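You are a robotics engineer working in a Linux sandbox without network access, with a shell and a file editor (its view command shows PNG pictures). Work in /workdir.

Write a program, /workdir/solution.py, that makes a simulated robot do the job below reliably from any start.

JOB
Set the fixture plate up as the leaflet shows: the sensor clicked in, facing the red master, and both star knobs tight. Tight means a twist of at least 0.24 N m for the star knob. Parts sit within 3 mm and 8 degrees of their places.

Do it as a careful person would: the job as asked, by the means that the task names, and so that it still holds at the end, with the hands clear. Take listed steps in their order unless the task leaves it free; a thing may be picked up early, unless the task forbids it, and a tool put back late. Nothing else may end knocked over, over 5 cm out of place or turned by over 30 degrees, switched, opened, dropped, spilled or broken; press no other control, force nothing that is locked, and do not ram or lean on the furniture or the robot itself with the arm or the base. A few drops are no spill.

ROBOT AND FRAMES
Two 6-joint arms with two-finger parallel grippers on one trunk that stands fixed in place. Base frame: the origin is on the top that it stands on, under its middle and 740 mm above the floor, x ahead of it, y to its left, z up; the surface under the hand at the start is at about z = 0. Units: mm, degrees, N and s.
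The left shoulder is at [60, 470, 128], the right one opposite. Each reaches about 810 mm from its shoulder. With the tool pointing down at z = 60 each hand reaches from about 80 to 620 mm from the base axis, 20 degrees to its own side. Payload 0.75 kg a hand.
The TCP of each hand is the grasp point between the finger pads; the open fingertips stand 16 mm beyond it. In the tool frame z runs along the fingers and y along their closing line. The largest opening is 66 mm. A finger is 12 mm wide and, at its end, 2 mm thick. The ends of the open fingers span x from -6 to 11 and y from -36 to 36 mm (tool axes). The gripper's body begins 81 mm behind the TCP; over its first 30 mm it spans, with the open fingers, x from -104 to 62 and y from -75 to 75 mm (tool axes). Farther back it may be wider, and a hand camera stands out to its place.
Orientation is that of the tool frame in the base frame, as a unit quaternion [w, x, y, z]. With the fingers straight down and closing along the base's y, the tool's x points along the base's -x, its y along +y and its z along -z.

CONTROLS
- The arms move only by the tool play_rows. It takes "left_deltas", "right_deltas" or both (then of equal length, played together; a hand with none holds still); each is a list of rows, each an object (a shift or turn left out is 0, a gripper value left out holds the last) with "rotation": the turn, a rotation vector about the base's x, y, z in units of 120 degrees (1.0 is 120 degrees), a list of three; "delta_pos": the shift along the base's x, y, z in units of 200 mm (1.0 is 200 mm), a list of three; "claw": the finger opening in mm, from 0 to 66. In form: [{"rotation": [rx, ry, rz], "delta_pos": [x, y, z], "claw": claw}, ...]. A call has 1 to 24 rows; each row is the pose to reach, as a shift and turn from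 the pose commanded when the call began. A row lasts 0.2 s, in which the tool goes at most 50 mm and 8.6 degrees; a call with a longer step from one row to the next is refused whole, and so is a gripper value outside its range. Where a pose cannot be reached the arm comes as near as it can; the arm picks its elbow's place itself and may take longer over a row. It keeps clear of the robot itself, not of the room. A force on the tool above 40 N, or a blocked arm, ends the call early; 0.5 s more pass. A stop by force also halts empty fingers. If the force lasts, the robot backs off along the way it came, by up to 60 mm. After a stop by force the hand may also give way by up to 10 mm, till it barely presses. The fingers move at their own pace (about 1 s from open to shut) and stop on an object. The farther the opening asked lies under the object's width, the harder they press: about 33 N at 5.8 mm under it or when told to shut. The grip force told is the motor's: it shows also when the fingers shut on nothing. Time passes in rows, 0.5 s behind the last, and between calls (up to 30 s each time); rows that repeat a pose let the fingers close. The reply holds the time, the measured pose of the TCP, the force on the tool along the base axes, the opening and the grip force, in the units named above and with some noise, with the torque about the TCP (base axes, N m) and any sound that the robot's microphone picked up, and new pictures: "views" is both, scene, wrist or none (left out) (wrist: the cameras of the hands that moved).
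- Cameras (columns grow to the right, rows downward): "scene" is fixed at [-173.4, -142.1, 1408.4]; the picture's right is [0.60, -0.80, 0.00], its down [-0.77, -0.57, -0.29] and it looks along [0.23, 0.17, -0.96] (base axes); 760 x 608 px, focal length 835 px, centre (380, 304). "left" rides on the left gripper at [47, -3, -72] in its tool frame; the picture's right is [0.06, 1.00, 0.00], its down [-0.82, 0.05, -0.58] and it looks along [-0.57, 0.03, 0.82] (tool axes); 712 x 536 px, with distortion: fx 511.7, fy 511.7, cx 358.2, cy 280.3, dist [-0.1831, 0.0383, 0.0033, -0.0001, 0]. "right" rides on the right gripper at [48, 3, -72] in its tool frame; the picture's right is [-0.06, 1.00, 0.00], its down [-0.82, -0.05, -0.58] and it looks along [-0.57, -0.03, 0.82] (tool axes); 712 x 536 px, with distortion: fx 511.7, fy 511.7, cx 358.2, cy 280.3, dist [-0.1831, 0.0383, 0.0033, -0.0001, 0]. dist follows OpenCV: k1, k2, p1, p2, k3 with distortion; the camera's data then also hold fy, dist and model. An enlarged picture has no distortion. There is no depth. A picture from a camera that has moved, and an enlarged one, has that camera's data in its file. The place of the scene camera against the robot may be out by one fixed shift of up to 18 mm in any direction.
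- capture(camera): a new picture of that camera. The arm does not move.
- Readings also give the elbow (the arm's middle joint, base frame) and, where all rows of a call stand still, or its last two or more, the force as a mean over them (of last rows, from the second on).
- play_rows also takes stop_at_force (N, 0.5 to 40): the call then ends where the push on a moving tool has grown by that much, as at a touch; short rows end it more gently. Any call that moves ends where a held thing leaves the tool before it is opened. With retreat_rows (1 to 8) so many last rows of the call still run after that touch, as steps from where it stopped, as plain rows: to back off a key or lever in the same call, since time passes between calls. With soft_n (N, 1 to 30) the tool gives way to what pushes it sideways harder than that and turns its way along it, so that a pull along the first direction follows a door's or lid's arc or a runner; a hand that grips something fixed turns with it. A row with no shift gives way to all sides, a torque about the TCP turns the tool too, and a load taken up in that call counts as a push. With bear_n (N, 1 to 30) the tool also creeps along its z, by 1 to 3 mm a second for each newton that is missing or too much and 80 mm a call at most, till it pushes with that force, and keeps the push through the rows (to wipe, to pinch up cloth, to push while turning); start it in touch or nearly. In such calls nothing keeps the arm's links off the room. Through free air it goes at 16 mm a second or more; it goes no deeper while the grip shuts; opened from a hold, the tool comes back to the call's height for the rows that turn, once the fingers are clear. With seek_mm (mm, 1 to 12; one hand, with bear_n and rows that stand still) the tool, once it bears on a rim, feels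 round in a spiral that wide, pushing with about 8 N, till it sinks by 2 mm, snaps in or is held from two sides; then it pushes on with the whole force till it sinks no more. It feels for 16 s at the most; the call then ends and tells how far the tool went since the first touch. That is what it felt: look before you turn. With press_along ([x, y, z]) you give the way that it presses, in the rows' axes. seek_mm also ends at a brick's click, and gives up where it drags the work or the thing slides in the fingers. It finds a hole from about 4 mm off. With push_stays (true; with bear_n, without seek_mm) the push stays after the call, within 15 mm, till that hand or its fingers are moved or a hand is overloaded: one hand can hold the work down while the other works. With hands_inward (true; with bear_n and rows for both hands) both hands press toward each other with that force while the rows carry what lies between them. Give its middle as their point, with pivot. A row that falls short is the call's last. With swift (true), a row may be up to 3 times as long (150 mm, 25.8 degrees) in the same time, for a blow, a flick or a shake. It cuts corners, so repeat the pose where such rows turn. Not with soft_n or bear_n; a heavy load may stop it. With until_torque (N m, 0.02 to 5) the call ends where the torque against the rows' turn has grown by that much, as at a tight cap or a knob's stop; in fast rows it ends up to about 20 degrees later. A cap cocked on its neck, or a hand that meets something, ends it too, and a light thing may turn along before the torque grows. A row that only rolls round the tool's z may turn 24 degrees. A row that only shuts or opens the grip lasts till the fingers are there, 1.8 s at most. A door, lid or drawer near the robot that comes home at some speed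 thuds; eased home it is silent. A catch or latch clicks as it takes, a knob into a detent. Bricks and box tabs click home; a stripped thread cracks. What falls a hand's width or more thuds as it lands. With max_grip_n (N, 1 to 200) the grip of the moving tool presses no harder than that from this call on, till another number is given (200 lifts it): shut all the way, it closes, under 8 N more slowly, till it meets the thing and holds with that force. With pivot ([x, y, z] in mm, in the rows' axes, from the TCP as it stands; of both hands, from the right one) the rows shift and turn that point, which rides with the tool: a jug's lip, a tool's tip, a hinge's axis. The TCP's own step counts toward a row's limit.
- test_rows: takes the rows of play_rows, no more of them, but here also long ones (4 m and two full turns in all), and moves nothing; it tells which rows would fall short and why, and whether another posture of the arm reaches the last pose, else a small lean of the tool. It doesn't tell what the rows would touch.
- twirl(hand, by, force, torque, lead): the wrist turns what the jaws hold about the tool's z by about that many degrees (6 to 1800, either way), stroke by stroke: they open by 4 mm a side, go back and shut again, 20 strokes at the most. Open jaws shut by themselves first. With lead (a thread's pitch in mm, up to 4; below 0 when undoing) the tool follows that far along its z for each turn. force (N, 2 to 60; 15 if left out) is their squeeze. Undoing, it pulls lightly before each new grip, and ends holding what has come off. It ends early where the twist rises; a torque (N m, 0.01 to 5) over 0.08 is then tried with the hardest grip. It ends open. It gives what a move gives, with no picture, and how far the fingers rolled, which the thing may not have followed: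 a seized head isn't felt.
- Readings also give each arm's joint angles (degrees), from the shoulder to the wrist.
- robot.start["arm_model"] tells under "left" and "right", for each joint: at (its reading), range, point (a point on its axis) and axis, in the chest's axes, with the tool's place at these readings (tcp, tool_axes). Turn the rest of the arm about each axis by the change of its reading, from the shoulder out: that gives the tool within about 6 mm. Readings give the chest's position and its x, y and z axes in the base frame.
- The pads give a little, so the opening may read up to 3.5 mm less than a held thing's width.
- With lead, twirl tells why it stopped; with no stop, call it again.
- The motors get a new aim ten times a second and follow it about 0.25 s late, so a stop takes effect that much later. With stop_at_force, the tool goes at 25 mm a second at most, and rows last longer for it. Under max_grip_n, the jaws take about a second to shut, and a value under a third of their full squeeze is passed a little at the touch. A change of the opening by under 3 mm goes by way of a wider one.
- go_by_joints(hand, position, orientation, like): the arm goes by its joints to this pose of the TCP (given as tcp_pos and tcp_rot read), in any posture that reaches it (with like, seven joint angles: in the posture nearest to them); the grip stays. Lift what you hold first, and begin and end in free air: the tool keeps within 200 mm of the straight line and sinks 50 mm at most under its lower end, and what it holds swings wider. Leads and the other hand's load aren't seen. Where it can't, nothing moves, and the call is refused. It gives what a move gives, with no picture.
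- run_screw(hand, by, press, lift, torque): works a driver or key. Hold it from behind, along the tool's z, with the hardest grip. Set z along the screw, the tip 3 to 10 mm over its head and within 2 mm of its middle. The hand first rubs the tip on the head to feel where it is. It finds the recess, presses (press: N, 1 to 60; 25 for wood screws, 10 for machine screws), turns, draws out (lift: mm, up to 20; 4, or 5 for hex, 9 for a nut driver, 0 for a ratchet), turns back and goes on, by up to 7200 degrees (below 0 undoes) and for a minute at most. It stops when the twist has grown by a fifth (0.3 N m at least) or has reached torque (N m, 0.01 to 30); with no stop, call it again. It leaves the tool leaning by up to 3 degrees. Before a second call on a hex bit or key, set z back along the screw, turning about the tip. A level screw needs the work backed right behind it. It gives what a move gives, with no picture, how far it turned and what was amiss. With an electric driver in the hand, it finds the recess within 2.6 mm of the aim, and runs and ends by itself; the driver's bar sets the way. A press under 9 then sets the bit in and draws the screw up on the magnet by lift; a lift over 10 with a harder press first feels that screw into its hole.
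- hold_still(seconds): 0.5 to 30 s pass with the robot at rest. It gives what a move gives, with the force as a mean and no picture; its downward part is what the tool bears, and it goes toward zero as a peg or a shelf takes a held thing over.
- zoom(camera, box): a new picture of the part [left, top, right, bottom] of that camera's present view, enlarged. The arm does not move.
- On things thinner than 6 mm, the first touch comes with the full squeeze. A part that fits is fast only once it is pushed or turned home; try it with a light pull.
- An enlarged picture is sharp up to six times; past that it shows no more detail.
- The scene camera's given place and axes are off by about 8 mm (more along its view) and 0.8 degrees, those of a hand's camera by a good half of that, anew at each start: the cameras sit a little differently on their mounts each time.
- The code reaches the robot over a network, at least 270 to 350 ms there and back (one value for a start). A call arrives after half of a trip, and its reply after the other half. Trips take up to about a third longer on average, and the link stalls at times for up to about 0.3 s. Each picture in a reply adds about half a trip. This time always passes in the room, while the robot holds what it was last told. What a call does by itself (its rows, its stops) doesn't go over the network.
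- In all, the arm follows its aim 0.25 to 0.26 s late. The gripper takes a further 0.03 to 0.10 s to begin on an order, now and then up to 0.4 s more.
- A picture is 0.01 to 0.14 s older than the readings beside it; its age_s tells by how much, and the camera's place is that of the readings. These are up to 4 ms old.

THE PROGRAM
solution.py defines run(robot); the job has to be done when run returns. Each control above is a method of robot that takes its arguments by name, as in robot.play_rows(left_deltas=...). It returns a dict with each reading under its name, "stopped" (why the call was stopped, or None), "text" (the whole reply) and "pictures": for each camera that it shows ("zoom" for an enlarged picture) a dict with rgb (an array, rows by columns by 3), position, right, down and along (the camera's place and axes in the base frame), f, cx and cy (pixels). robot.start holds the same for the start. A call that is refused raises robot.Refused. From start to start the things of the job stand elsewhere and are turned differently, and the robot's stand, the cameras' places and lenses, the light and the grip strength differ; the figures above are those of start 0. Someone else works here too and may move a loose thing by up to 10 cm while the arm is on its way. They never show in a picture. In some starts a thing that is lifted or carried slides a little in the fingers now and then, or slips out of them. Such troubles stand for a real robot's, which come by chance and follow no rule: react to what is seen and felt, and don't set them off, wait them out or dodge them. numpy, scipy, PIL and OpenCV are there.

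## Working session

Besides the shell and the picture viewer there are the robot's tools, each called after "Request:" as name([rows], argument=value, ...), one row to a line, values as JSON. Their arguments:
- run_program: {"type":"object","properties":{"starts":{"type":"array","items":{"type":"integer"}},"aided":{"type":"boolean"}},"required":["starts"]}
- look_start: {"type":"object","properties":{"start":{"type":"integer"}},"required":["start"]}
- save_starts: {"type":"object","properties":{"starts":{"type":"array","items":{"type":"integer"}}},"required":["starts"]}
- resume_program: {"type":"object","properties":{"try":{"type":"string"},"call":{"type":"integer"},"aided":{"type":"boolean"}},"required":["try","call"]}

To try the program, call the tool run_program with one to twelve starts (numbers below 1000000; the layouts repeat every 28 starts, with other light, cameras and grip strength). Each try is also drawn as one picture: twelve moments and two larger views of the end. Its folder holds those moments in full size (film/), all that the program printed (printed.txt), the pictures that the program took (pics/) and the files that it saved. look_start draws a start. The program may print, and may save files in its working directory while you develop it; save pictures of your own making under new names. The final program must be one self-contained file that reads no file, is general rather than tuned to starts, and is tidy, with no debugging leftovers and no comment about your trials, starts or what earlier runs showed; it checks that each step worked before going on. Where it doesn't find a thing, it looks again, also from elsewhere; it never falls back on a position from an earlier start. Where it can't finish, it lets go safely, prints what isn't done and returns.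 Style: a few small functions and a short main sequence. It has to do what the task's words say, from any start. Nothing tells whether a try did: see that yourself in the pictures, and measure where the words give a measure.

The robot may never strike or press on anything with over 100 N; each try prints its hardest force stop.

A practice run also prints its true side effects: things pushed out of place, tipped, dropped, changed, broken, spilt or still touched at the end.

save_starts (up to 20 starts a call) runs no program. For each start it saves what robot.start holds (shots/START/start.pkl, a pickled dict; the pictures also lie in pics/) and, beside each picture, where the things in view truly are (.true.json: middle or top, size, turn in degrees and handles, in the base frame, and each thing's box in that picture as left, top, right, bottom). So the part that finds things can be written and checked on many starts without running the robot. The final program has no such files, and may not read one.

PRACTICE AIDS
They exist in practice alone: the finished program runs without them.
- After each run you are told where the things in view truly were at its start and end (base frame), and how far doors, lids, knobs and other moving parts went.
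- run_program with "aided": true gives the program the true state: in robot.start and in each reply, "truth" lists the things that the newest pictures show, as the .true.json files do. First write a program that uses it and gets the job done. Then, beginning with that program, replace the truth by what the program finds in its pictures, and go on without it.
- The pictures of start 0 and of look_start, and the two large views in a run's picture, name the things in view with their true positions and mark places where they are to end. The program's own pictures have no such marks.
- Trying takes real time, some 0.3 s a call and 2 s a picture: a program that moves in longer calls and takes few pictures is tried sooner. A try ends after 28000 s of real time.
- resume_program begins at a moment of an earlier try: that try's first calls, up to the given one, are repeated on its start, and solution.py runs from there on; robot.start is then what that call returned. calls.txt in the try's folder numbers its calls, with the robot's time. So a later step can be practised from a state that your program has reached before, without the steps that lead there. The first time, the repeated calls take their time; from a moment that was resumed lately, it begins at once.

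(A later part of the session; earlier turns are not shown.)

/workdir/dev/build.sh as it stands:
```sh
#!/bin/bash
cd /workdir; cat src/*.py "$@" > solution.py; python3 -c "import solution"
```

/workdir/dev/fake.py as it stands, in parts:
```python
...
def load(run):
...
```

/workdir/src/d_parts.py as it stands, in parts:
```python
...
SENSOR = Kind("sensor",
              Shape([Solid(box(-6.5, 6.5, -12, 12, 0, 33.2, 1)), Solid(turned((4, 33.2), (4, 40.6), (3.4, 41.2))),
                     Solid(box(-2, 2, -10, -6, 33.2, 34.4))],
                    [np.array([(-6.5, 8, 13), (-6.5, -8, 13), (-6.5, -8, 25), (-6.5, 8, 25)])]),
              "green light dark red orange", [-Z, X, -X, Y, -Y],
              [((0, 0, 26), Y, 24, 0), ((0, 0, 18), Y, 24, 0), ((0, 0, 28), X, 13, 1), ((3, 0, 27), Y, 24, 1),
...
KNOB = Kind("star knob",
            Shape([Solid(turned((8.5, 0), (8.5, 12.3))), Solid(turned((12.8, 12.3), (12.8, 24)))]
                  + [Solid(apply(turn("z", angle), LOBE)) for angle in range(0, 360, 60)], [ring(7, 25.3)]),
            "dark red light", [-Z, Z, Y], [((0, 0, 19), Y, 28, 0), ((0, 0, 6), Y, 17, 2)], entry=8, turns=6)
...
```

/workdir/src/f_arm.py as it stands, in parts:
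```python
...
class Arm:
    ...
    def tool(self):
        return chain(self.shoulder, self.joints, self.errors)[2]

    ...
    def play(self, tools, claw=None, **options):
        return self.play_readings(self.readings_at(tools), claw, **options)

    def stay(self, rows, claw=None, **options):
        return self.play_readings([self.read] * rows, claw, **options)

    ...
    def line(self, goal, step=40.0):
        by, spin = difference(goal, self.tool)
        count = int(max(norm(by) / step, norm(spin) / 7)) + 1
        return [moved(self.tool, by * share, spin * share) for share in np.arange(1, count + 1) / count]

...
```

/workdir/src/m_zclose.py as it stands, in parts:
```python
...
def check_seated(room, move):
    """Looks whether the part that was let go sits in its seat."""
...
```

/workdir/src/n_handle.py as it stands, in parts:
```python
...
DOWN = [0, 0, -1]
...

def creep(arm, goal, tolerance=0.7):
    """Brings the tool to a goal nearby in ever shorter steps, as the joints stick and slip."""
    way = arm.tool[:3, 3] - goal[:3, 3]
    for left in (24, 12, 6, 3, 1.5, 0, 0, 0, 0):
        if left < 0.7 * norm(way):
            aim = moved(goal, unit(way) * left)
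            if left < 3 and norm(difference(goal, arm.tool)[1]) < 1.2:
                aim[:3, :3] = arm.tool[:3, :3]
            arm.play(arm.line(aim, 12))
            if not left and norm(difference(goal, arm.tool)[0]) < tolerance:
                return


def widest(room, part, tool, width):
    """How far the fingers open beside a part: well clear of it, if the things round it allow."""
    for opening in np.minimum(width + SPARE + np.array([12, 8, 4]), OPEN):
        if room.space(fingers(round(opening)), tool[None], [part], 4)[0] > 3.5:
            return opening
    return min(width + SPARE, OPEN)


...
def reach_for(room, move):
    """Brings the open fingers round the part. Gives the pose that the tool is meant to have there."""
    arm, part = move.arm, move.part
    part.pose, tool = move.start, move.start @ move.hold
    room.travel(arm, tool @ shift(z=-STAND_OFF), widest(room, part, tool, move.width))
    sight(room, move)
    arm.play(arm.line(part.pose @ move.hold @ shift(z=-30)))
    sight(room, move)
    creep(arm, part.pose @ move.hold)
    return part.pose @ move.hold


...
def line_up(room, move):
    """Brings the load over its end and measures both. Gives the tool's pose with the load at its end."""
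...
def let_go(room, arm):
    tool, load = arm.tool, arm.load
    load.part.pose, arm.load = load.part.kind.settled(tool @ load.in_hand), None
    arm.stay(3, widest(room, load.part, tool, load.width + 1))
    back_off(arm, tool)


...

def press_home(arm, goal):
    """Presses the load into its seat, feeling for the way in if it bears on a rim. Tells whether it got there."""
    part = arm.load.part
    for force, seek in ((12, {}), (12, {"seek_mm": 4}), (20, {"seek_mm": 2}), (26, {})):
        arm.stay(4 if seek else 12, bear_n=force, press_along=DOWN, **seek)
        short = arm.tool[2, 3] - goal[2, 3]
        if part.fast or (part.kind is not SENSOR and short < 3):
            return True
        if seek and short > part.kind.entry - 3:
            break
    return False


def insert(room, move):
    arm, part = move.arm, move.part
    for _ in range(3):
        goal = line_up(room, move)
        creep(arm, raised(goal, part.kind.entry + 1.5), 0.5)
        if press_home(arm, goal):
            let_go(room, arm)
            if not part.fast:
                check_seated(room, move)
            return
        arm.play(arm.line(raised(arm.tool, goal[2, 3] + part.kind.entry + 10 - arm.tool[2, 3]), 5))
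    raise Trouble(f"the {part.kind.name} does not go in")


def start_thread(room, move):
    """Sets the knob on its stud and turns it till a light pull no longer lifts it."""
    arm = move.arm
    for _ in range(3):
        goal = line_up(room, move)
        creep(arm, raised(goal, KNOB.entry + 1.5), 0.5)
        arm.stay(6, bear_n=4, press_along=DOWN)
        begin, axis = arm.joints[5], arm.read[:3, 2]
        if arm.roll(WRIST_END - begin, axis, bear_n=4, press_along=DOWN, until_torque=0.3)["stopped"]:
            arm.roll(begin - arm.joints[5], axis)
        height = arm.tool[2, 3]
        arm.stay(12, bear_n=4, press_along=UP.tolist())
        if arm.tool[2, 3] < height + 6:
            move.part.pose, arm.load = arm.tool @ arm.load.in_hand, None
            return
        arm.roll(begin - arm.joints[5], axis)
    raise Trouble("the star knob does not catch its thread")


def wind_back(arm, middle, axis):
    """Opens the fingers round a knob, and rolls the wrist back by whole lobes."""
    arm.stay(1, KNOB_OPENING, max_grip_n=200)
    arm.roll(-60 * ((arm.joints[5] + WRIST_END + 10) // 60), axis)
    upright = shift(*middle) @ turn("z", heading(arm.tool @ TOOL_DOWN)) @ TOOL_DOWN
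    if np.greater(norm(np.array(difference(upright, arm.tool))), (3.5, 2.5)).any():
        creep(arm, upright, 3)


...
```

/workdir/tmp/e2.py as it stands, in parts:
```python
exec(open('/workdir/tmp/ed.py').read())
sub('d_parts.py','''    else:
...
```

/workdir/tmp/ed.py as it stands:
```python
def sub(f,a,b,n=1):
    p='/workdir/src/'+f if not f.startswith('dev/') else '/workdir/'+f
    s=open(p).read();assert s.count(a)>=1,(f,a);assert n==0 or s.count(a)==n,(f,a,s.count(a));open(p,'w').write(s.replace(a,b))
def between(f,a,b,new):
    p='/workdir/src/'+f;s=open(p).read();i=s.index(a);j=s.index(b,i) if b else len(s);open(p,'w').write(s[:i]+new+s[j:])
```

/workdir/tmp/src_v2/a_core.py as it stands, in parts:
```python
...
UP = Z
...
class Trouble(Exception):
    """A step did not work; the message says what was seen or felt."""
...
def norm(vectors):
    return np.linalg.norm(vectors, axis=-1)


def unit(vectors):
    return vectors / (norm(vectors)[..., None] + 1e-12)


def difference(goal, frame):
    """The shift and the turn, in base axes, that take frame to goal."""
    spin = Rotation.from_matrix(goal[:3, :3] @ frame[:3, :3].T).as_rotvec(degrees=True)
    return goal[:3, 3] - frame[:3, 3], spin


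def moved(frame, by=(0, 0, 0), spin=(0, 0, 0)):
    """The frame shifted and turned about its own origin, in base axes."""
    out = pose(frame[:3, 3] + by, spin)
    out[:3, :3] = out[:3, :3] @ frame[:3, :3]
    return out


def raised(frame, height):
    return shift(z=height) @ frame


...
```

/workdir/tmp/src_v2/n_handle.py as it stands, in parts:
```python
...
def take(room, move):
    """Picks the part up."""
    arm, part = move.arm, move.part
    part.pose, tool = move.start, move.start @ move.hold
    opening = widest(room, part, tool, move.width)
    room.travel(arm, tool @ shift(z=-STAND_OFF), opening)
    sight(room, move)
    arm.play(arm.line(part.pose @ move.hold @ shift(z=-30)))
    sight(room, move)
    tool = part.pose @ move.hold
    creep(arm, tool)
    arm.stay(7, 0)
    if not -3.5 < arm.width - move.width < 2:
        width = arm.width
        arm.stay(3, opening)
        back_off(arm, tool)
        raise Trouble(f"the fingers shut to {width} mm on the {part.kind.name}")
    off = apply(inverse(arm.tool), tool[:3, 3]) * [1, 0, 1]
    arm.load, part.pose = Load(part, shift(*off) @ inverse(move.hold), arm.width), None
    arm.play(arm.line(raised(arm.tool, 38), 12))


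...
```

```bash
cd /workdir && for r in 020_start30 020_start37 020_start9 021_start30 021_start7 019_start0; do echo "#### $r"; grep -E "^==|'bear_n': (12|20|26)|creep|!!|measure_load|plate_in" runs/$r/log.txt | sed 's/; the commanded pose is now the measured one//g; s/stops so far.*//' | cut -c1-210 | awk '/^==/{p=($0 ~ /locator|pin|holder|sensor|post/)} p' | head -42; done
```

```text
#### 020_start30
== 295 orange corner locator left final 10.00 [108.0 366.3 0.0] 0 > [255.9 59.4 32.0] 0 tilt 22 22 w 34
  creep [0.3 -7.0 16.9] [-0.0 -0.2 -0.4]
!! 341 the fingers shut to 0.0 mm on the orange corner locator
!! 341 no arm can bring a orange corner locator to its seat
#### 020_start37
== 292 orange corner locator left final 1.12 [53.8 227.3 0.0] 0 > [255.2 56.0 32.0] 0 tilt 0 0 w 34
  creep [-0.1 0.7 -1.0] [0.1 0.0 0.1]
  measure_load 0.64 164 [0.2 0.3 -0.1] [-0.2 0.0 -0.3] #3
  plate_in 0.68 77 [-0.0 -0.3 0.2] [0.1 0.0 -0.1] #4
  creep [-0.5 1.3 -1.6] [0.3 0.7 -0.0]
  355 play_rows {'bear_n': 12} [0.1 -0.2 -0.1] [-0.6 0.1 0.2] F [-1.8 2.6 11.0] w 32.80 q6 110.81 None 
  plate_in 0.65 98 [0.1 -0.1 0.2] [0.1 -0.0 -0.0] #5
#### 020_start9
== 289 orange corner locator left final 1.12 [52.1 225.5 0.0] 0 > [254.3 53.0 32.0] 0 tilt 0 0 w 34
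!! 324 the orange corner locator is not seen where it was
== 347 orange corner locator left final 1.12 [-8.6 266.1 0.0] 0 > [254.3 53.0 32.0] 0 tilt 0 0 w 34
  creep [0.2 1.1 -0.7] [0.3 -0.1 0.3]
  measure_load 0.66 181 [0.1 0.4 -0.2] [-0.5 -0.1 -0.7] #4
  plate_in 0.65 109 [0.0 0.8 -0.1] [0.0 -0.0 0.0] #5
  creep [0.2 -1.3 0.7] [0.7 0.1 -0.2]
  398 play_rows {'bear_n': 12} [1.6 -5.1 10.6] [-0.8 -0.5 -0.1] F [1.1 0.1 14.2] w 33.00 q6 110.23 None 
  413 play_rows {'bear_n': 12, 'seek_mm': 4} [10.8 -9.3 4.2] [0.2 0.2 -0.2] F [-3.6 3.7 0.9] w 33.00 q6 111.30 None the left tool went since the first touch: [9.2, -4.1, -6.7]
  431 play_rows {'bear_n': 20, 'seek_mm': 2} [12.2 -11.7 0.0] [-0.6 -0.1 -0.4] F [1.3 -6.6 9.5] w 33.00 q6 111.58 None the left tool went since the first touch: [-0.1, -1.1, 0.0]
  plate_in 0.75 199 [-0.1 0.6 -0.0] [0.0 0.0 0.0] #6
!! 436 the orange corner locator is not seen in its seat
== 456 orange corner locator right final 10.19 [268.4 43.9 31.3] 1 > [254.3 53.0 32.0] 0 tilt 22 22 w 34
  creep [-0.1 0.2 -0.4] [-0.3 -0.2 -0.1]
  measure_load 0.66 188 [-0.7 -0.2 0.2] [-0.8 0.1 0.6] #10
  plate_in 0.65 179 [-0.1 -0.2 0.8] [0.1 -0.1 0.1] #11
  creep [-0.4 -1.5 -1.4] [-0.1 0.2 -0.1]
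  494 play_rows {'bear_n': 12} [0.3 0.8 -0.2] [0.3 -0.3 0.4] F [-3.0 -7.3 13.6] w 33.10 q6 151.73 None 
  plate_in 0.57 356 [-0.0 0.2 0.6] [0.1 -0.0 0.1] #12
#### 021_start30
== 268 orange corner locator left STOP 15.43 [107.4 365.9 0.0] 0 > [143.5 -47.3 0.0] 0 tilt 15 15 w 13
  creep [-0.2 0.1 -0.5] [-0.0 0.1 -0.1]
  measure_load 0.17 181 [-0.6 -0.8 -6.5] [6.4 -14.8 -0.2] #3
!! 326 the orange corner locator does not sit in the fingers as it was taken
  creep [1.2 -0.5 0.3] [0.4 -0.1 0.6]
== 358 orange corner locator left final 1.41 [165.9 94.9 3.5] 1 > [255.1 59.6 32.0] 0 tilt 1 0 w 34
  creep [-0.8 0.6 -1.3] [0.2 0.1 -0.3]
  measure_load 0.68 170 [0.2 0.1 -0.0] [0.5 -0.1 -0.0] #6
  plate_in 0.66 381 [-0.5 -0.4 0.3] [-0.1 0.1 -0.1] #7
  creep [0.4 0.3 1.8] [-0.3 -0.2 0.2]
  396 play_rows {'bear_n': 12} [3.4 -6.4 10.5] [-2.1 -1.1 0.4] F [0.1 0.9 12.4] w 32.90 q6 -62.76 None 
  406 play_rows {'bear_n': 12, 'seek_mm': 4} [9.7 -9.7 0.2] [-2.1 -0.4 -0.0] F [0.2 0.8 4.4] w 32.90 q6 -61.21 stopped in row 4 (left hand): it sank and bears again, or is held from two sides the left tool went
  plate_in 0.62 537 [-0.2 -0.2 0.4] [-0.1 0.0 -0.0] #8
!! 411 the orange corner locator is not seen in its seat
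== 439 orange corner locator left final 4.86 [264.6 49.7 30.8] 1 > [255.1 59.6 32.0] 0 tilt 8 8 w 34
!! 455 the orange corner locator is not seen where it was
== 474 orange corner locator right STOP 10.55 [310.5 -30.3 31.6] 1 > [147.3 -56.5 0.0] 0 tilt 1 0 w 34
  creep [0.1 0.5 0.5] [-0.4 0.4 -0.1]
  measure_load 0.58 168 [-0.6 -1.0 0.0] [0.6 -0.0 -0.2] #13
  creep [-0.4 -0.3 -0.3] [-0.1 -0.2 -0.1]
== 520 orange corner locator right final 3.01 [147.0 -56.9 0.0] 0 > [255.1 59.6 32.0] 0 tilt 0 0 w 34
  creep [-0.1 -0.4 -0.4] [0.1 0.1 -0.2]
  measure_load 0.61 186 [0.6 -0.1 0.1] [0.0 0.5 -0.0] #16
  plate_in 0.70 87 [-0.2 -0.3 -0.1] [-0.1 -0.1 0.0] #17
  creep [-0.1 -0.4 0.0] [-0.2 0.1 -0.0]
  572 play_rows {'bear_n': 12} [0.3 1.0 9.3] [0.5 -0.1 -0.5] F [-2.4 -3.5 14.6] w 32.70 q6 -112.25 None 
  575 play_rows {'bear_n': 12, 'seek_mm': 4} [0.1 0.7 -0.3] [0.3 -0.1 -0.3] F [0.5 0.4 2.6] w 32.70 q6 -112.32 stopped in row 4 (right hand): it sank and bears again, or is held from two sides the right tool we
  plate_in 0.73 169 [-0.3 -0.3 0.0] [0.1 -0.0 -0.0] #18
#### 021_start7
== 402 orange corner locator left final 1.12 [120.6 123.4 0.0] 0 > [257.4 60.1 32.0] 0 tilt 0 0 w 34
  creep [-0.7 0.9 -1.3] [-0.1 0.3 -0.1]
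  measure_load 0.65 161 [0.0 -0.2 -0.3] [-0.2 0.0 -0.3] #3
  plate_in 0.74 69 [0.2 0.1 0.1] [-0.0 0.0 -0.0] #4
  creep [0.0 -0.8 -0.3] [0.7 0.1 -0.1]
  457 play_rows {'bear_n': 12} [1.3 -4.1 10.5] [-0.4 -0.5 -0.1] F [-1.5 2.9 13.6] w 33.00 q6 114.06 None 
  470 play_rows {'bear_n': 12, 'seek_mm': 4} [0.1 0.5 -0.3] [-0.2 0.1 -0.4] F [0.1 0.4 3.0] w 33.00 q6 114.78 stopped in row 4 (left hand): it sank and bears again, or is held from two sides the left tool went 
  plate_in 0.76 113 [-0.1 0.0 0.4] [0.1 0.0 -0.1] #5
#### 019_start0
== 284 rest pin right final 2.42 [178.8 31.8 12.0] 0 > [306.9 -45.7 32.0] 0 tilt 0 0 w 16
  creep [-0.5 -0.5 -1.2] [-0.5 0.1 -0.2]
  measure_load 0.66 32 [-0.2 -0.7 0.9] [-0.8 0.1 0.0] #3
  plate_in 0.65 254 [0.1 -0.0 0.1] [-0.1 0.0 -0.0] #4
  creep [-0.6 -0.3 -0.9] [0.5 -0.7 -0.0]
  play_rows {'bear_n': 12} [-0.1 1.2 -0.7] [1.6 -1.3 -0.1] F [-1.1 -4.5 12.0] w 14.40 q6 -11.50 None 
  plate_in 0.67 306 [0.1 0.2 -0.3] [-0.0 0.0 -0.0] #5
== 366 rest pin left final 2.83 [429.6 116.8 12.0] 0 > [331.8 38.0 32.0] 0 tilt 0 0 w 16
  creep [-0.7 1.1 -2.3] [0.4 0.4 0.1]
  measure_load 0.65 33 [0.2 -0.2 1.0] [-0.3 0.0 0.0] #9
  plate_in 0.64 332 [-0.2 -0.3 0.2] [-0.0 0.2 -0.2] #10
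  creep [0.3 0.0 0.1] [0.6 0.4 -0.0]
  play_rows {'bear_n': 12} [0.5 -1.9 -1.3] [0.1 0.1 -0.5] F [-2.4 3.4 11.3] w 14.40 q6 35.33 None 
  plate_in 0.64 391 [-0.3 -0.6 -0.2] [-0.1 0.2 -0.1] #11
== 419 rest pin left final 2.83 [312.9 323.0 12.0] 0 > [283.8 38.5 32.0] 0 tilt 0 0 w 16
  creep [0.3 0.2 -0.5] [-0.3 0.2 -0.3]
  measure_load 0.64 33 [0.3 0.3 0.4] [0.1 -0.0 0.0] #15
  plate_in 0.61 253 [-0.0 0.1 0.5] [0.1 0.0 -0.2] #16
  creep [-0.3 -0.0 -0.2] [0.8 0.3 -0.2]
  play_rows {'bear_n': 12} [0.1 -1.6 -1.1] [0.6 0.1 -0.1] F [-2.6 5.7 12.1] w 14.30 q6 60.09 None 
  plate_in 0.59 257 [0.0 0.2 0.2] [0.1 0.1 -0.2] #17
== 487 orange corner locator left final 1.12 [375.5 234.1 0.0] 0 > [266.5 53.2 32.0] 0 tilt 0 0 w 34
  creep [0.1 -0.4 -0.4] [-0.1 -0.2 -0.1]
  measure_load 0.67 164 [0.7 0.3 0.1] [0.2 0.5 0.2] #21
  plate_in 0.61 435 [-0.0 0.2 0.4] [-0.2 -0.1 -0.1] #22
  creep [-0.4 -0.6 -1.1] [-0.3 0.0 0.4]
  play_rows {'bear_n': 12} [0.1 0.1 -0.0] [-0.7 -0.3 0.4] F [-1.4 3.3 12.3] w 32.80 q6 -61.94 None 
  plate_in 0.61 512 [0.0 -0.0 0.2] [-0.2 0.0 -0.1] #23
== 529 blue corner locator left final 1.12 [473.5 74.8 0.0] 0 > [349.5 52.3 32.0] 0 tilt 0 0 w 34
  creep [-1.9 1.2 -3.6] [1.0 1.0 -0.1]
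  measure_load 0.68 178 [0.2 0.3 -0.1] [0.5 0.4 0.3] #27
  plate_in 0.56 128 [-0.5 -0.8 -0.1] [-0.1 0.0 -0.1] #28
  creep [-0.0 0.9 1.2] [0.1 0.4 -0.0]
  play_rows {'bear_n': 12} [1.0 -0.6 9.6] [-0.4 0.1 -0.4] F [-3.7 4.0 12.8] w 32.80 q6 -51.01 None 
  play_rows {'bear_n': 12, 'seek_mm': 4} [0.4 0.1 -0.3] [-0.6 -0.0 -0.4] F [1.5 -1.6 5.3] w 32.80 q6 -51.03 stopped in row 4 (left hand): it sank and bears again, or is held from two sides the left tool went si
  plate_in 0.67 151 [-0.6 -0.9 -0.4] [-0.0 0.1 -0.1] #29
== 587 blue corner locator left final 1.67 [421.7 305.2 0.0] 0 > [265.2 -59.8 32.0] 0 tilt 8 8 w 34
  creep [-0.1 0.2 -1.1] [-0.0 -0.2 -0.4]
  measure_load 0.73 173 [-0.4 -0.2 0.5] [0.0 0.0 0.7] #33
  plate_in 0.75 113 [-1.6 0.4 0.3] [-0.1 0.0 -0.2] #34
  creep [-0.1 -0.4 2.0] [-0.1 -0.2 -0.2]
  play_rows {'bear_n': 12} [0.7 -3.4 11.6] [-1.1 -0.8 -0.6] F [0.5 -0.9 13.9] w 32.90 q6 110.78 None 
```

```bash
cd /workdir && grep -hE "bear_n" runs/02[01]*/log.txt | cut -c1-420 | sed -n '1,14p'; echo; grep -h "commanded pose" runs/0[12]*/log.txt | sed 's/.*q6 [-0-9.]* //' | sed 's/[-0-9.]\+/N/g' | cut -c1-260 | sort | uniq -c | sort -rn | head
```

```text
  390 play_rows {'bear_n': 4} [-0.2 0.0 7.5] [-0.2 0.2 0.1] F [-0.5 -3.4 9.5] w 27.10 q6 -148.35 None 
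  394 play_rows {'bear_n': 4, 'until_torque': 0.3} [2.3 -1.2 6.1] [-0.6 1.3 59.9] F [1.5 0.0 8.1] w 27.10 q6 151.08 None 
  398 play_rows {'bear_n': 4} [2.2 -1.2 6.2] [-0.5 1.5 59.7] F [2.0 3.1 -15.1] w 27.10 q6 151.24 None 
  543 play_rows {'bear_n': 4} [-0.1 -0.2 7.5] [-1.0 -0.5 0.1] F [-0.2 1.0 3.0] w 26.70 q6 -147.09 None 
  547 play_rows {'bear_n': 4, 'until_torque': 0.3} [1.1 0.4 6.3] [-0.7 -0.9 62.1] F [0.3 -0.3 6.8] w 26.70 q6 150.84 None 
  550 play_rows {'bear_n': 4} [1.0 0.5 6.5] [-0.4 -0.9 61.6] F [1.7 -2.7 -11.9] w 26.70 q6 151.24 None 
  355 play_rows {'bear_n': 12} [0.1 -0.2 -0.1] [-0.6 0.1 0.2] F [-1.8 2.6 11.0] w 32.80 q6 110.81 None 
  410 play_rows {'bear_n': 4} [0.5 0.0 7.7] [1.1 -0.3 -0.4] F [0.1 -1.2 6.1] w 26.80 q6 -148.59 None 
  414 play_rows {'bear_n': 4, 'until_torque': 0.3} [3.1 -1.5 5.6] [1.0 -0.6 59.3] F [0.7 -1.4 7.0] w 26.80 q6 151.35 None 
  417 play_rows {'bear_n': 4} [3.0 -1.5 5.7] [0.8 -0.4 59.0] F [2.7 2.2 -10.1] w 26.80 q6 151.64 None 
  591 play_rows {'bear_n': 4} [-0.2 -0.3 7.8] [-0.5 -0.8 0.5] F [0.0 -1.0 2.9] w 26.90 q6 -148.72 None 
  595 play_rows {'bear_n': 4, 'until_torque': 0.3} [-1.4 -1.0 6.2] [-0.7 -1.7 59.9] F [-2.2 1.2 6.8] w 26.90 q6 151.61 None 
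  598 play_rows {'bear_n': 4} [-1.4 -1.1 6.3] [-0.4 -1.7 59.5] F [0.1 -2.2 -8.2] w 26.90 q6 151.98 None 
  398 play_rows {'bear_n': 12} [1.6 -5.1 10.6] [-0.8 -0.5 -0.1] F [1.1 0.1 14.2] w 33.00 q6 110.23 None 

     28 stopped in row N (right hand): the force on the tool passed its limit at N N (the readings are from after the stop); the commanded pose is now the measured one stops so far: N, the hardest at N N | stopped in row N (right hand): the force on the tool passed it
     27 !! N Step N: the right arm was stopped: stopped in row N (right hand): the force on the tool passed its limit at N N (the readings are from after the stop); the commanded pose is now the measured oneN
      5 stopped in row N (left hand): it sank and bears again, or is held from two sides; the commanded pose is now the measured one the left tool went since the first touch: [N, N, N] | stopped in row N (left hand): it sank and bears again, or is held from two sides;
      3 stopped in row N (right hand): it sank and bears again, or is held from two sides; the commanded pose is now the measured one the right tool went since the first touch: [N, N, N] | stopped in row N (right hand): it sank and bears again, or is held from two sid
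      3 seek [N N N] [N N N] [N N N] stopped in row N (right hand): it sank and bears again, or is held from two sides; the commanded pose is now the measured one right joints allow a turn about the tool's z of: [N, N] | the right tool went since the first touch: [N, 
      3 seek [N N N] [N N N] [N N N] stopped in row N (left hand): it sank and bears again, or is held from two sides; the commanded pose is now the measured one left joints allow a turn about the tool's z of: [N, N] | the left tool went since the first touch: [N, N, 
      2 stopped in row N (left hand): it sank and bears again, or is held from two sides; the commanded pose is now the measured one the left tool went since the first touch: [N, N, N] | heard: snap | stopped in row N (left hand): it sank and bears again, or is held f
      1 stopped in row N (right hand): the held thing left the tool; the commanded pose is now the measured one stopped in row N (right hand): the held thing left the tool; the commanded pose is now the measured one
      1 stopped in row N (right hand): the arm was blocked; the commanded pose is now the measured one right hand out of reach, approached as far as the arm can: row N (row N: the arm can't take that pose from this posture; short by N mm and N degrees) | stops so far:
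      1 stopped in row N (right hand): the arm was blocked (hand on something outside); the commanded pose is now the measured one stops so far: N, the hardest at N N | stopped in row N (right hand): the arm was blocked (hand on something outside); the commanded pose 
```

```bash
cd /workdir && cat src/m_plan.py
```

```text
# ---------------------------------------------------------------- planning moves

STAND_OFF = 55  # how far short of its grip the hand stops to look
SPARE = 9  # how much wider than a part the fingers open beside it
STOP_COST = 6  # for putting a part down to grip it anew


@dataclass
class Move:
    """An arm takes a part from start to end, with its tool at hold in the part's frame."""
    cost: float
    arm: Arm
    part: Part
    start: np.ndarray
    end: np.ndarray
    hold: np.ndarray
    width: float
    final: bool


@functools.lru_cache(maxsize=None)
def holds(kind):
    """The tool's possible poses in the part's frame, the part's width between the fingers, and a cost for each."""
    rows, pad = [], 0 if kind is KNOB else PAD_MIDDLE
    for (middle, closing, width, cost), side in itertools.product(kind.grips, (1, -1) if kind.turns % 2 else (1,)):
        across = side * np.array(closing)
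        along = X if abs(across[2]) > 0.5 else -Z
        frame = shift(*middle)
        frame[:3, :3] = np.array([np.cross(across, along), across, along]).T
        rows += [(frame @ turn("y", angle) @ shift(-pad, 0, -depth), width, cost + (depth / 9) ** 2)
                 for angle in np.arange(0, 360, 7.5) for depth in (2, 5, 8, 11, 13)]
    poses, widths, costs = map(np.array, zip(*rows))
    clear = gap(GRIPPER_BODY, poses, kind.shape, np.eye(4), 6) > 5
    for width in set(widths):
        own = widths == width
        clear[own] &= gap(fingers(width + 6), poses[own], kind.shape, np.eye(4), 1) > 0.8
    return poses[clear], widths[clear], costs[clear]


def posture_costs(arm, tools):
    """How awkward each of these poses is for the arm and its camera; infinite where it cannot work there."""
    room = np.min([joint_room(arm.rough_joints(poses)) + extra for poses, extra in (
        (tools, 0), (tools @ shift(z=-STAND_OFF), 2), (raised(tools, 40), 2))], 0)
    forearm = tools[:, :2, 3] - WRIST_TO_TCP * tools[:, :2, 2] - arm.shoulder[:2]
    share = np.clip(forearm @ -arm.shoulder[:2] / norm(forearm) ** 2, 0, 1)
    from_trunk = norm(arm.shoulder[:2] + share[:, None] * forearm)
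    slant = 180 - lean(tools @ arm.mount)
    costs = ((180 - lean(tools)) / 25) ** 2 + (np.maximum(slant - 35, 0) / 25) ** 2 + np.maximum(14 - room, 0) / 4
    return np.where((room > 3) & (from_trunk > 85), costs, np.inf)


def grip_costs(room, kind, wheres):
    """For each arm, pose of the part and hold: how hard it is to have the hand there, if nothing is in the way."""
    poses, _, hold_costs = holds(kind)
    up = np.einsum("wi,hij->whj", wheres[:, 2], poses)
    where, hold = np.nonzero((up[..., 2] < -0.6) & (np.abs(up[..., 1]) < 0.3))
    tools = wheres[where] @ poses[hold]
    tips = fingers(0).corners[fingers(0).corners[:, 2] > 0]
    over_table = (tools[:, 2, :3] @ tips.T).min(1) + tools[:, 2, 3] - 18 * np.abs(tools[:, 2, 1])
    common = np.where(over_table > 0.5, np.maximum(3 - over_table, 0), np.inf) + 30 * np.abs(tools[:, 2, 1])
    for failed in room.failures:
        alike = np.einsum("tij,ij->t", tools[:, :3, :3], failed[:3, :3]) > 1 + 2 * np.cos(np.radians(30))
        common += 1.5 * (alike & (norm(tools[:, :3, 3] - failed[:3, 3]) < 90))
    costs = np.full((len(room.arms), *up.shape[:2]), np.inf)
    costs[:, where, hold] = [common + hold_costs[hold] / 2 + posture_costs(arm, tools) for arm in room.arms]
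    return costs


def crowding_costs(room, part, tools, widths):
    """What the things round these poses of the hand add to their costs."""
    space = np.zeros(len(tools))
    for width in set(widths):
        own = tools[widths == width]
        space[widths == width] = np.minimum(room.hand_space(own, width + SPARE, [part], 4),
                                            room.hand_space(own @ shift(z=-STAND_OFF), width + SPARE, [part], 4))
    return np.where(space > 0.3, (4 - space) ** 2 / 3, np.inf)


def is_barred(room, arm, tool, width):
    """Whether a pose of the hand is too near to the robot's own body."""
    near = min(gap(shape, tool[None], *other, 60)[0] for shape in (GRIPPER_BODY, fingers(width))
               for other in room.robot_parts) < 60
    return near and not arm.may_go_to(tool @ shift(z=2), width + SPARE)


def free_spots(room, part):
    """Clear places on the table where the part can be put down: two for both arms, and one near each."""
    cells = grid((70, -330), (470, 330), 0, 10).reshape(-1, 3)
    space = np.full(len(cells), 100.0)
    for shape, at in room.obstacles([part]):
        for solid, z in itertools.product(shape.solids, (3, 18, 40)):
            space = np.minimum(space, solid.distance(apply(inverse(at), cells + z * UP)))
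    space -= part.kind.shape.radius
    reach = np.array([norm(cells[:, :2] - arm.shoulder[:2]) for arm in room.arms])
    spots = []
    for distance in (reach.max(0), reach.max(0), *np.abs(reach - 380) + 380):
        merit = np.where(space > 8, np.minimum(space, 35) - 0.25 * np.maximum(distance - 450, 0), -np.inf)
        if np.isfinite(merit.max()):
            spots.append(cells[merit.argmax()])
            space[norm(cells - spots[-1]) < 60] = 0
    return spots


def rests_at(kind, spots):
    return [shift(*spot) @ turn("z", yaw) @ rest for spot in spots for rest in kind.rests
            for yaw in np.arange(0, 360 / (kind.turns if abs(rest[2, 2]) > 0.99 else 1), 22.5)]


def cheapest(costs, at_ends, between):
    """The cost of getting from each pose to an end, with two stops at most. costs is by arm, pose and hold."""
    to_go = at_ends
    for _ in range(2):
        onward = (costs + (costs + to_go[:, None]).min(1, keepdims=True)).min((0, 2))
        to_go = np.where(between, onward + STOP_COST, at_ends)
    return to_go[:, None]


def plan_move(room, parts, goals, stops=()):
    """The first move on the best way that brings one of these like parts to one of the goals, or None.

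    The hand's room is checked only for those grips that lie on the best ways so far."""
    kind, (poses, widths, _) = parts[0].kind, holds(parts[0].kind)
    wheres = np.array([*(part.pose for part in parts), *goals, *stops])[:, None] @ kind.symmetries
    role = np.repeat(["start", "goal", "stop"], [len(parts), len(goals), len(stops)])
    table = grip_costs(room, kind, wheres.reshape(-1, 4, 4)).reshape(2, *wheres.shape[:2], -1)
    if kind is KNOB:
        table[:, role == "goal"] += np.where(poses[:, 2, 2] < -0.999, 0, np.inf)
    unchecked = np.ones(table.shape[1:], bool)
    while True:
        costs = table.min(2)
        so_far, to_go = (cheapest(costs, np.where(role == end, 0, np.inf), role == "stop") for end in ("start", "goal"))
        rest = np.minimum(so_far + (costs + to_go).min(1, keepdims=True), to_go + (costs + so_far).min(1, keepdims=True))
        through = np.where(unchecked, (table + rest[:, :, None]).min(0), np.inf)
        total = costs[:, :len(parts), None] + (costs + to_go)[:, None]
        if not np.isfinite(total.min()):
            return None
        if through.min() > total.min() + 1e-6:
            hand, start, end, hold = np.unravel_index(total.argmin(), total.shape)
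            ends = [(i, table[hand, i, :, hold].argmin()) for i in (start, end)]
            barred = [at for at in ends if is_barred(room, room.arms[hand], wheres[at] @ poses[hold], widths[hold])]
            if not barred:
                return Move(total.min(), room.arms[hand], parts[start], wheres[ends[0]], wheres[ends[1]], poses[hold],
                            widths[hold], role[end] == "goal")
            table[(hand, *barred[0], hold)] = np.inf
            continue
        best = np.argpartition(through.ravel(), 60)[:60]
        where, symmetry, hold = np.unravel_index(best[unchecked.ravel()[best]], unchecked.shape)
        owners = np.where(where < len(parts), where, -1)
        for owner in set(owners):
            w, s, h = (index[owners == owner] for index in (where, symmetry, hold))
            table[:, w, s, h] += crowding_costs(room, parts[owner] if owner >= 0 or len(parts) == 1 else None,
                                                wheres[w, s] @ poses[h], widths[h])
        unchecked[where, symmetry, hold] = False


def best_move(room, parts, goals):
    """The best move that brings one of the parts to one of the goals, or to a stop on the way; else None."""
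    moves = [plan_move(room, parts, goals)]
    if not moves[0] or moves[0].cost > STOP_COST + 3:
        moves += [plan_move(room, [part], goals, rests_at(part.kind, free_spots(room, part))) for part in parts]
    return min(filter(None, moves), key=lambda move: move.cost, default=None)
```

```bash
cd /workdir && cp -r src tmp/src_v3 && python3 - <<'EOF'
exec(open('/workdir/tmp/ed.py').read())
f='src/n_handle.py'
between(f,'def creep(','def widest(','''def creep(arm, goal, along=-UP, tolerance=0.7):
    """Brings the tool along a line to a goal nearby, in ever shorter steps, as the joints stick and slip."""
    for left in (24, 12, 6, 3, 1.5, 0, 0, 0, 0):
        by, spin = difference(goal, arm.tool)
        to_go = by @ along
        if left < 3 and -2 < to_go < 1 and norm(by - to_go * along) < tolerance and norm(spin) < 2:
            return
        if not left or left < 0.7 * to_go:
            aim = moved(goal, -along * (left or np.clip(to_go, -2, 0)))
            if left < 3 and norm(spin) < 1.2:
                aim[:3, :3] = arm.tool[:3, :3]
            arm.play(arm.line(aim, 12))


''')
sub(f,'''    creep(arm, part.pose @ move.hold)
    return part.pose @ move.hold
''','''    tool = part.pose @ move.hold
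    creep(arm, tool, tool[:3, 2])
    return tool
''')
between(f,'def press_home(','def start_thread(','''def press_home(arm, goal):
    """Presses the load into its seat, feeling for the way in if it bears on a rim. Tells whether it got there."""
    part = arm.load.part
    arm.stay(9, bear_n=4, press_along=DOWN)
    for force in (12, 20, 26):
        off = arm.tool[:3, 3] - goal[:3, 3]
        on_rim = off[2] > part.kind.entry - 3
        if norm(off[:2]) > (3 if on_rim else 5) or (on_rim and force > 12):
            break
        seek = {"seek_mm": 3} if on_rim or force == 20 else {}
        arm.stay(4 if seek else 9, bear_n=force, press_along=DOWN, **seek)
        off = arm.tool[:3, 3] - goal[:3, 3]
        if part.fast or (part.kind is not SENSOR and off[2] < 3 and norm(off[:2]) < 5):
            return True
    return False


def insert(room, move):
    """Sets the load in a little toward the shoulder, since a hand that presses slides away from there."""
    arm, part = move.arm, move.part
    inward = unit((arm.shoulder - move.end[:3, 3]) * [1, 1, 0])
    for _ in range(4):
        goal = line_up(room, move)
        creep(arm, moved(goal, (part.kind.entry + 1.5) * UP + 0.7 * inward), tolerance=0.6)
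        if press_home(arm, goal):
            let_go(room, arm)
            if not part.fast:
                check_seated(room, move)
            return
        arm.play(arm.line(raised(arm.tool, goal[2, 3] + part.kind.entry + 16 - arm.tool[2, 3]), 5))
    raise Trouble(f"the {part.kind.name} does not go in")


''')
sub(f,'creep(arm, raised(goal, KNOB.entry + 1.5), 0.5)','creep(arm, raised(goal, KNOB.entry + 1.5))')
sub(f,'creep(arm, upright, 3)','creep(arm, upright, tolerance=3)')
EOF
grep -n "creep(" src/*.py; cat tmp/ed.py; dev/build.sh dev/trace.py; cat src/k_search.py
```

```text
src/n_handle.py:12:def creep(arm, goal, tolerance=0.7):
src/n_handle.py:46:    creep(arm, part.pose @ move.hold)
src/n_handle.py:86:    creep(move.arm, line_up(room, move))
src/n_handle.py:107:        creep(arm, raised(goal, part.kind.entry + 1.5), 0.5)
src/n_handle.py:122:        creep(arm, raised(goal, KNOB.entry + 1.5), 0.5)
src/n_handle.py:142:        creep(arm, upright, 3)
src/n_handle.py:197:            creep(arm, raised(end, 3) @ hold)
def sub(f,a,b,n=1):
    p='/workdir/src/'+f if not f.startswith('dev/') else '/workdir/'+f
    s=open(p).read();assert s.count(a)>=1,(f,a);assert n==0 or s.count(a)==n,(f,a,s.count(a));open(p,'w').write(s.replace(a,b))
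def between(f,a,b,new):
    p='/workdir/src/'+f;s=open(p).read();i=s.index(a);j=s.index(b,i) if b else len(s);open(p,'w').write(s[:i]+new+s[j:])


# ---------------------------------------------------------------- finding things

def grid(low, high, z, step):
    """A level grid of points; rows go along y and columns along x."""
    x, y = np.meshgrid(np.arange(low[0], high[0] + step / 2, step), np.arange(low[1], high[1] + step / 2, step))
    return np.stack([x, y, np.full_like(x, z)], -1)


def cast(shape, where, eye, z, step):
    """The shadow that the shape casts from eye onto the level z: a mask, and the grid index of its corner."""
    shadows = []
    for solid in shape.solids:
        rays = apply(where, solid.corners) - eye
        shadows.append((eye[:2] + rays[:, :2] * (z - eye[2]) / rays[:, 2:]) / step)
    low = np.floor(np.vstack(shadows).min(0)).astype(int)
    mask = np.zeros((np.ceil(np.vstack(shadows).max(0)).astype(int) - low + 1)[::-1], np.float32)
    for shadow in shadows:
        cv2.fillConvexPoly(mask, cv2.convexHull(((shadow - low) * 8).round().astype(np.int32)), 1, shift=3)
    return mask, low


class Search:
    """Looks for things in some views. What is known already is left out of them."""

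    def __init__(self, views, known):
        self.views, self.known = views, []
        self.maps = [view.colours.copy() for view in views]
        for shape, at in known:
            self.leave_out(shape, at)

    def leave_out(self, shape, at):
        self.known.append((shape, at))
        for view, colours in zip(self.views, self.maps):
            colours[cv2.dilate(view.outline(shape, at), np.ones((7, 7))) > 0] = 0

    def see_through_plate(self, plate):
        """Counts the plate's top as background, like the table, and leaves out its base."""
        for view, colours in zip(self.views, self.maps):
            top = view.outline(PLATE_FACE, plate) > 0
            colours[top & (colours == COLOURS.index("light"))] = COLOURS.index("wood")
            colours[~top & (view.outline(PLATE, plate) > 0) & (colours >= COLOURS.index("blue"))] = 0

    def colours_at(self, points):
        return np.array([pick(colours, view.project(points)) for view, colours in zip(self.views, self.maps)])

    def spots(self, kind, low, high, floor):
        """Places where most views have the kind's main colour; those that stand out most come first."""
        colour, shares = COLOURS.index(kind.colours.split()[0]), []
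        heights = floor + np.array([8, 20, 44] if kind is POST else [8, 20])
        for z in heights:
            points = grid(low, high, z, 3.0)
            seen = self.colours_at(points)
            shares.append((seen == colour).sum(0) / ((seen > 0).sum(0) + 0.3))
        share = np.max(shares, 0)
        share = cv2.GaussianBlur(share, (0, 0), 1.2) - 0.7 * cv2.GaussianBlur(share, (0, 0), kind.shape.radius / 2)
        while share.max() > 0.22:
            at = np.unravel_index(share.argmax(), share.shape)
            spot = np.r_[points[at][:2], heights[np.array(shares)[:, at[0], at[1]].argmax()]]
            share[norm(points - points[at]) < 16] = 0
            if (self.colours_at(spot + ring(3, sides=6)) == colour).any():
                yield spot

    def best_views(self, spot, count=5):
        """The indices of the nearest views that show the spot and what lies round it."""
        shown = (self.colours_at(spot + ring(12, sides=8)) > 0).mean(1)
        order = np.argsort([norm(view.pose[:3, 3] - spot) / (0.2 + share) for view, share in zip(self.views, shown)])
        return [i for i in order if shown[i] > 0.3][:count]

    def guesses(self, kind, spot, chosen, floor):
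        """Poses round the spot in which the kind's outline covers the most of its colours, the best first."""
        step = 1.5 if kind.shape.radius < 50 else 3.0
        reach, half = int(0.8 * kind.shape.radius / step), int((2 * kind.shape.radius + 90) / step)
        corner = np.round(spot[:2] / step).astype(int) - half
        points = grid(corner * step, (corner + 2 * half) * step, floor + 12, step)
        main, *others = kind.colours.split()
        worth = np.float32([1 if name == main else 0.3 if name in others else -1 for name in COLOURS])
        worth[:2] = 0, -0.15 if kind is POST else -1
        maps = [worth[pick(self.maps[i], self.views[i].project(points))] for i in chosen]
        out = []
        for rest in kind.rests:
            for yaw in np.arange(0, 360 / (kind.turns if abs(rest[2, 2]) > 0.99 else 1), 7.5 if step > 2 else 15):
                where, total = shift(*(corner + half) * step, floor) @ turn("z", yaw) @ rest, 0
                for i, image in zip(chosen, maps):
                    mask, low = cast(kind.shape, where, self.views[i].pose[:3, 3], floor + 12, step)
                    x, y = np.maximum(low - corner - reach, 0)
                    total += cv2.matchTemplate(image[y:y + mask.shape[0] + 2 * reach, x:x + mask.shape[1] + 2 * reach],
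                                               mask, cv2.TM_CCORR)
                _, merit, _, at = cv2.minMaxLoc(total)
                out.append((merit * step ** 2 / len(maps), shift(*(np.array(at) - reach) * step) @ where))
        return sorted(out, key=lambda guess: -guess[0])

    def find(self, kind, spot, floor):
        """The kind's best fit round the spot, or None."""
        chosen = self.best_views(spot)
        guesses = self.guesses(kind, spot, chosen[:3], floor) if chosen else []
        views, starts = [self.views[i] for i in chosen], []
        near = [(shape, at) for shape, at in self.known if norm(apply(at, shape.middle) - spot) < shape.radius + 120]
        for merit, where in guesses:
            if merit > max(30, 0.7 * guesses[0][0]) and all(mismatch(kind, where, other)[1] > 35 for other in starts):
                starts.append(where)

        def best_fit(poses, spread):
            return max((fit_edges(kind.shape, where, views, spread, (8, 6, 4, 3, 2, 1.5), blockers=near, slack=0.5)
                        for where in poses), key=lambda fit: likeness(kind, fit, views))

        if not starts:
            return None
        resting = best_fit(starts[:6], [3, 3, 1.5, 1, 1, 10])
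        resting = best_fit([resting.pose, *look_alikes(kind, resting.pose)], [3, 3, 0.5, 0.5, 0.5, 10])
        if not 0.17 < resting.score < 0.7:
            return resting
        leaning = best_fit([moved(resting.pose, 3 * UP, spin) for spin in (0 * X, *ring(14, sides=4))],
                           [4, 4, 4, 12, 12, 10])
        leaning = best_fit([leaning.pose, *look_alikes(kind, leaning.pose)], [4, 4, 4, 12, 12, 10])
        return leaning if leaning.score > resting.score + 0.06 else resting


def look_alikes(kind, where):
    """Poses that a first fit may have been taken in by: the twin, and for a long thing, shifts along it."""
    slides = [shift(way * kind.shape.radius / 8) for way in (1, -1) if kind in (RACK, STRAP)]
    return [where @ change for change in slides + [kind.twin] if change is not None]


def likeness(kind, fit, views):
    """A fit's score, with a little more for standing upright and for the right colour at the kind's plain points."""
    votes = []
    for view in views if kind.plain else ():
        points = np.array(kind.plain, float)
        points = points[~kind.shape.hides(points, apply(inverse(fit.pose), view.pose[:3, 3]))]
        colours = pick(view.colours, view.project(apply(fit.pose, points)))
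        votes += [1 if colour == COLOURS.index(kind.colours.split()[0]) else -1 for colour in colours if colour]
    return fit.score + 0.04 * (lean(fit.pose) < 20) + 0.15 * sum(votes) / (len(votes) + 1)


def mismatch(kind, where, other):
    """How far two poses of a part are apart, in mm and degrees, allowing for its symmetry."""
    traces = np.trace((where @ kind.symmetries)[:, :3, :3] @ other[:3, :3].T, axis1=1, axis2=2)
    return (norm(apply(where, kind.shape.middle) - apply(other, kind.shape.middle)),
            np.degrees(np.arccos(np.clip((traces.max() - 1) / 2, -1, 1))))


def find_leaflet(search):
    """The stand's pose, from the line where it meets the wood."""
    points = grid((380, -620), (640, 620), 0, 2.0)
    seen = search.colours_at(points)
    solid = np.float32(np.clip(((seen > 1).sum(0) - 4 * (seen == 1).sum(0)) / ((seen > 0).sum(0) + 0.3), -1, 1))
    pattern, best = np.full((230, 40), -1, np.float32), (0, None)
    pattern[10:-10, 15:] = 1
    for yaw in np.arange(-20, 20.1, 1):
        spin = cv2.getRotationMatrix2D((65, 310), yaw, 1)
        match = cv2.matchTemplate(cv2.warpAffine(solid, spin, solid.shape[::-1]), pattern, cv2.TM_CCORR)
        _, merit, _, at = cv2.minMaxLoc(match)
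        if merit > best[0]:
            at = cv2.invertAffineTransform(spin) @ [at[0] + 14.5, at[1] + 114.5, 1]
            best = merit, shift(*(points[0, 0, :2] + 2 * at)) @ turn("z", yaw)
    return best[1] if best[0] > 0.4 * pattern.size else None


def find_parts(room, search, low, high, floor):
    """Looks between two corners for the parts whose place is not known."""
    for kind in KINDS_BY_CLARITY:
        spots = itertools.islice(search.spots(kind, low, high, floor), 25)
        for part in [part for part in room.missing() if part.kind is kind]:
            for fit in filter(None, (search.find(kind, spot, floor) for spot in spots)):
                middle = apply(fit.pose, kind.shape.middle)
                if fit.score > 0.45 and all(other.pose is None or norm(other.middle - middle) > 12
                                            for other in room.parts):
                    part.pose, part.lost_at = kind.settled(fit.pose), None
                    search.leave_out(kind.shape, part.pose)
                    break


def settlings(kind, where):
    """Poses that a part may have in a place that it was put in: deeper or less deep, and a knob turned."""
    return [raised(where, height) @ turn("z", yaw) for height in (0, 5, -5)
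            for yaw in (range(0, 60, 15) if kind is KNOB else [0])]


def find_where_lost(room, views):
    """Looks whether missing parts are after all where they were last known to be."""
    for part in room.missing():
        if part.lost_at is not None:
            fit = max((fit_edges(part.kind.shape, start, views, [2, 2, 3, 2, 2, 6], slack=0.5,
                                 blockers=room.near(start)) for start in settlings(part.kind, part.lost_at)),
                      key=lambda fit: fit.score)
            if fit.score > 0.45:
                part.pose, part.lost_at = part.kind.settled(fit.pose), None


def identify(room, views, cells):
    """Looks in the views for the missing parts: where they were, on the table, and then on the plate."""
    find_where_lost(room, views)
    find_parts(room, Search(views, room.obstacles()), cells.min(0)[:2] - 15, cells.max(0)[:2] + 15, 0)
    if room.missing():
        search = Search(views, [(shape, at) for shape, at in room.obstacles() if shape is not PLATE])
        search.see_through_plate(room.plate)
        corners = apply(room.plate, PLATE.corners)[:, :2]
        for floor in (PLATE_TOP, PLATE_TOP + 12, PLATE_TOP + 32):
            find_parts(room, search, corners.min(0), corners.max(0), floor)


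def find_missing(room, near=None):
    """Looks for the missing parts from new viewpoints: round a place first, then all over the table."""
    table, views = table_cells(room), []
    for reach, looks in ((130, 2), (130, 4), (np.inf, 2), (np.inf, 4))[2 if near is None else 0:]:
        if room.missing():
            cells = table if reach == np.inf else table[norm(table[:, :2] - near[:2]) < reach]
            views += survey(room, views, cells, looks) if len(cells) else []
            if views:
                identify(room, views, cells)


def get_bearings(room):
    """Calibrates the arms on the plate, and finds the leaflet and all parts."""
    views, cells = calibrate(room), table_cells(room)
    views += survey(room, views, cells, 2)
    for arm in room.arms:
        arm.wood = wood_chroma([view for view in views if view.arm is arm], cells)
    leaflet = find_leaflet(Search(views, room.robot_parts + [(PLATE, room.plate)]))
    room.fixed = [(PLATE, room.plate)] + ([] if leaflet is None else [(LEAFLET, leaflet)])
    identify(room, views, cells)
    if room.missing():
        identify(room, views + survey(room, views, cells, 4), cells)Traceback (most recent call last):
  File "<stdin>", line 3, in <module>
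  File "<string>", line 5, in between
FileNotFoundError: [Errno 2] No such file or directory: '/workdir/src/src/n_handle.py'
```

```bash
cd /workdir && python3 - <<'EOF'
exec(open('/workdir/tmp/ed.py').read())
f='n_handle.py'
between(f,'def creep(','def widest(','''def creep(arm, goal, along=-UP, tolerance=0.7):
    """Brings the tool along a line to a goal nearby, in ever shorter steps, as the joints stick and slip."""
    for left in (24, 12, 6, 3, 1.5, 0, 0, 0, 0):
        by, spin = difference(goal, arm.tool)
        to_go = by @ along
        if left < 3 and -2 < to_go < 1 and norm(by - to_go * along) < tolerance and norm(spin) < 2:
            return
        if not left or left < 0.7 * to_go:
            aim = moved(goal, -along * (left or np.clip(to_go, -2, 0)))
            if left < 3 and norm(spin) < 1.2:
                aim[:3, :3] = arm.tool[:3, :3]
            arm.play(arm.line(aim, 12))


''')
sub(f,'''    creep(arm, part.pose @ move.hold)
    return part.pose @ move.hold
''','''    tool = part.pose @ move.hold
    creep(arm, tool, tool[:3, 2])
    return tool
''')
between(f,'def press_home(','def start_thread(','''def press_home(arm, goal):
    """Presses the load into its seat, feeling for the way in if it bears on a rim. Tells whether it got there."""
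    part = arm.load.part
    arm.stay(9, bear_n=4, press_along=DOWN)
    for force in (12, 20, 26):
        off = arm.tool[:3, 3] - goal[:3, 3]
        on_rim = off[2] > part.kind.entry - 3
        if norm(off[:2]) > (3 if on_rim else 5) or (on_rim and force > 12):
            break
        seek = {"seek_mm": 3} if on_rim or force == 20 else {}
        arm.stay(4 if seek else 9, bear_n=force, press_along=DOWN, **seek)
        off = arm.tool[:3, 3] - goal[:3, 3]
        if part.fast or (part.kind is not SENSOR and off[2] < 3 and norm(off[:2]) < 5):
            return True
    return False


def insert(room, move):
    """Sets the load in a little toward the shoulder, since a hand that presses slides away from there."""
    arm, part = move.arm, move.part
    inward = unit((arm.shoulder - move.end[:3, 3]) * [1, 1, 0])
    for _ in range(4):
        goal = line_up(room, move)
        creep(arm, moved(goal, (part.kind.entry + 1.5) * UP + 0.7 * inward), tolerance=0.6)
        if press_home(arm, goal):
            let_go(room, arm)
            if not part.fast:
                check_seated(room, move)
            return
        arm.play(arm.line(raised(arm.tool, goal[2, 3] + part.kind.entry + 16 - arm.tool[2, 3]), 5))
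    raise Trouble(f"the {part.kind.name} does not go in")


''')
sub(f,'creep(arm, raised(goal, KNOB.entry + 1.5), 0.5)','creep(arm, raised(goal, KNOB.entry + 1.5))')
sub(f,'creep(arm, upright, 3)','creep(arm, upright, tolerance=3)')
EOF
grep -n "creep(" src/*.py; dev/build.sh dev/trace.py
```

```text
src/n_handle.py:12:def creep(arm, goal, along=-UP, tolerance=0.7):
src/n_handle.py:48:    creep(arm, tool, tool[:3, 2])
src/n_handle.py:88:    creep(move.arm, line_up(room, move))
src/n_handle.py:115:        creep(arm, moved(goal, (part.kind.entry + 1.5) * UP + 0.7 * inward), tolerance=0.6)
src/n_handle.py:130:        creep(arm, raised(goal, KNOB.entry + 1.5))
src/n_handle.py:150:        creep(arm, upright, tolerance=3)
src/n_handle.py:205:            creep(arm, raised(end, 3) @ hold)
```

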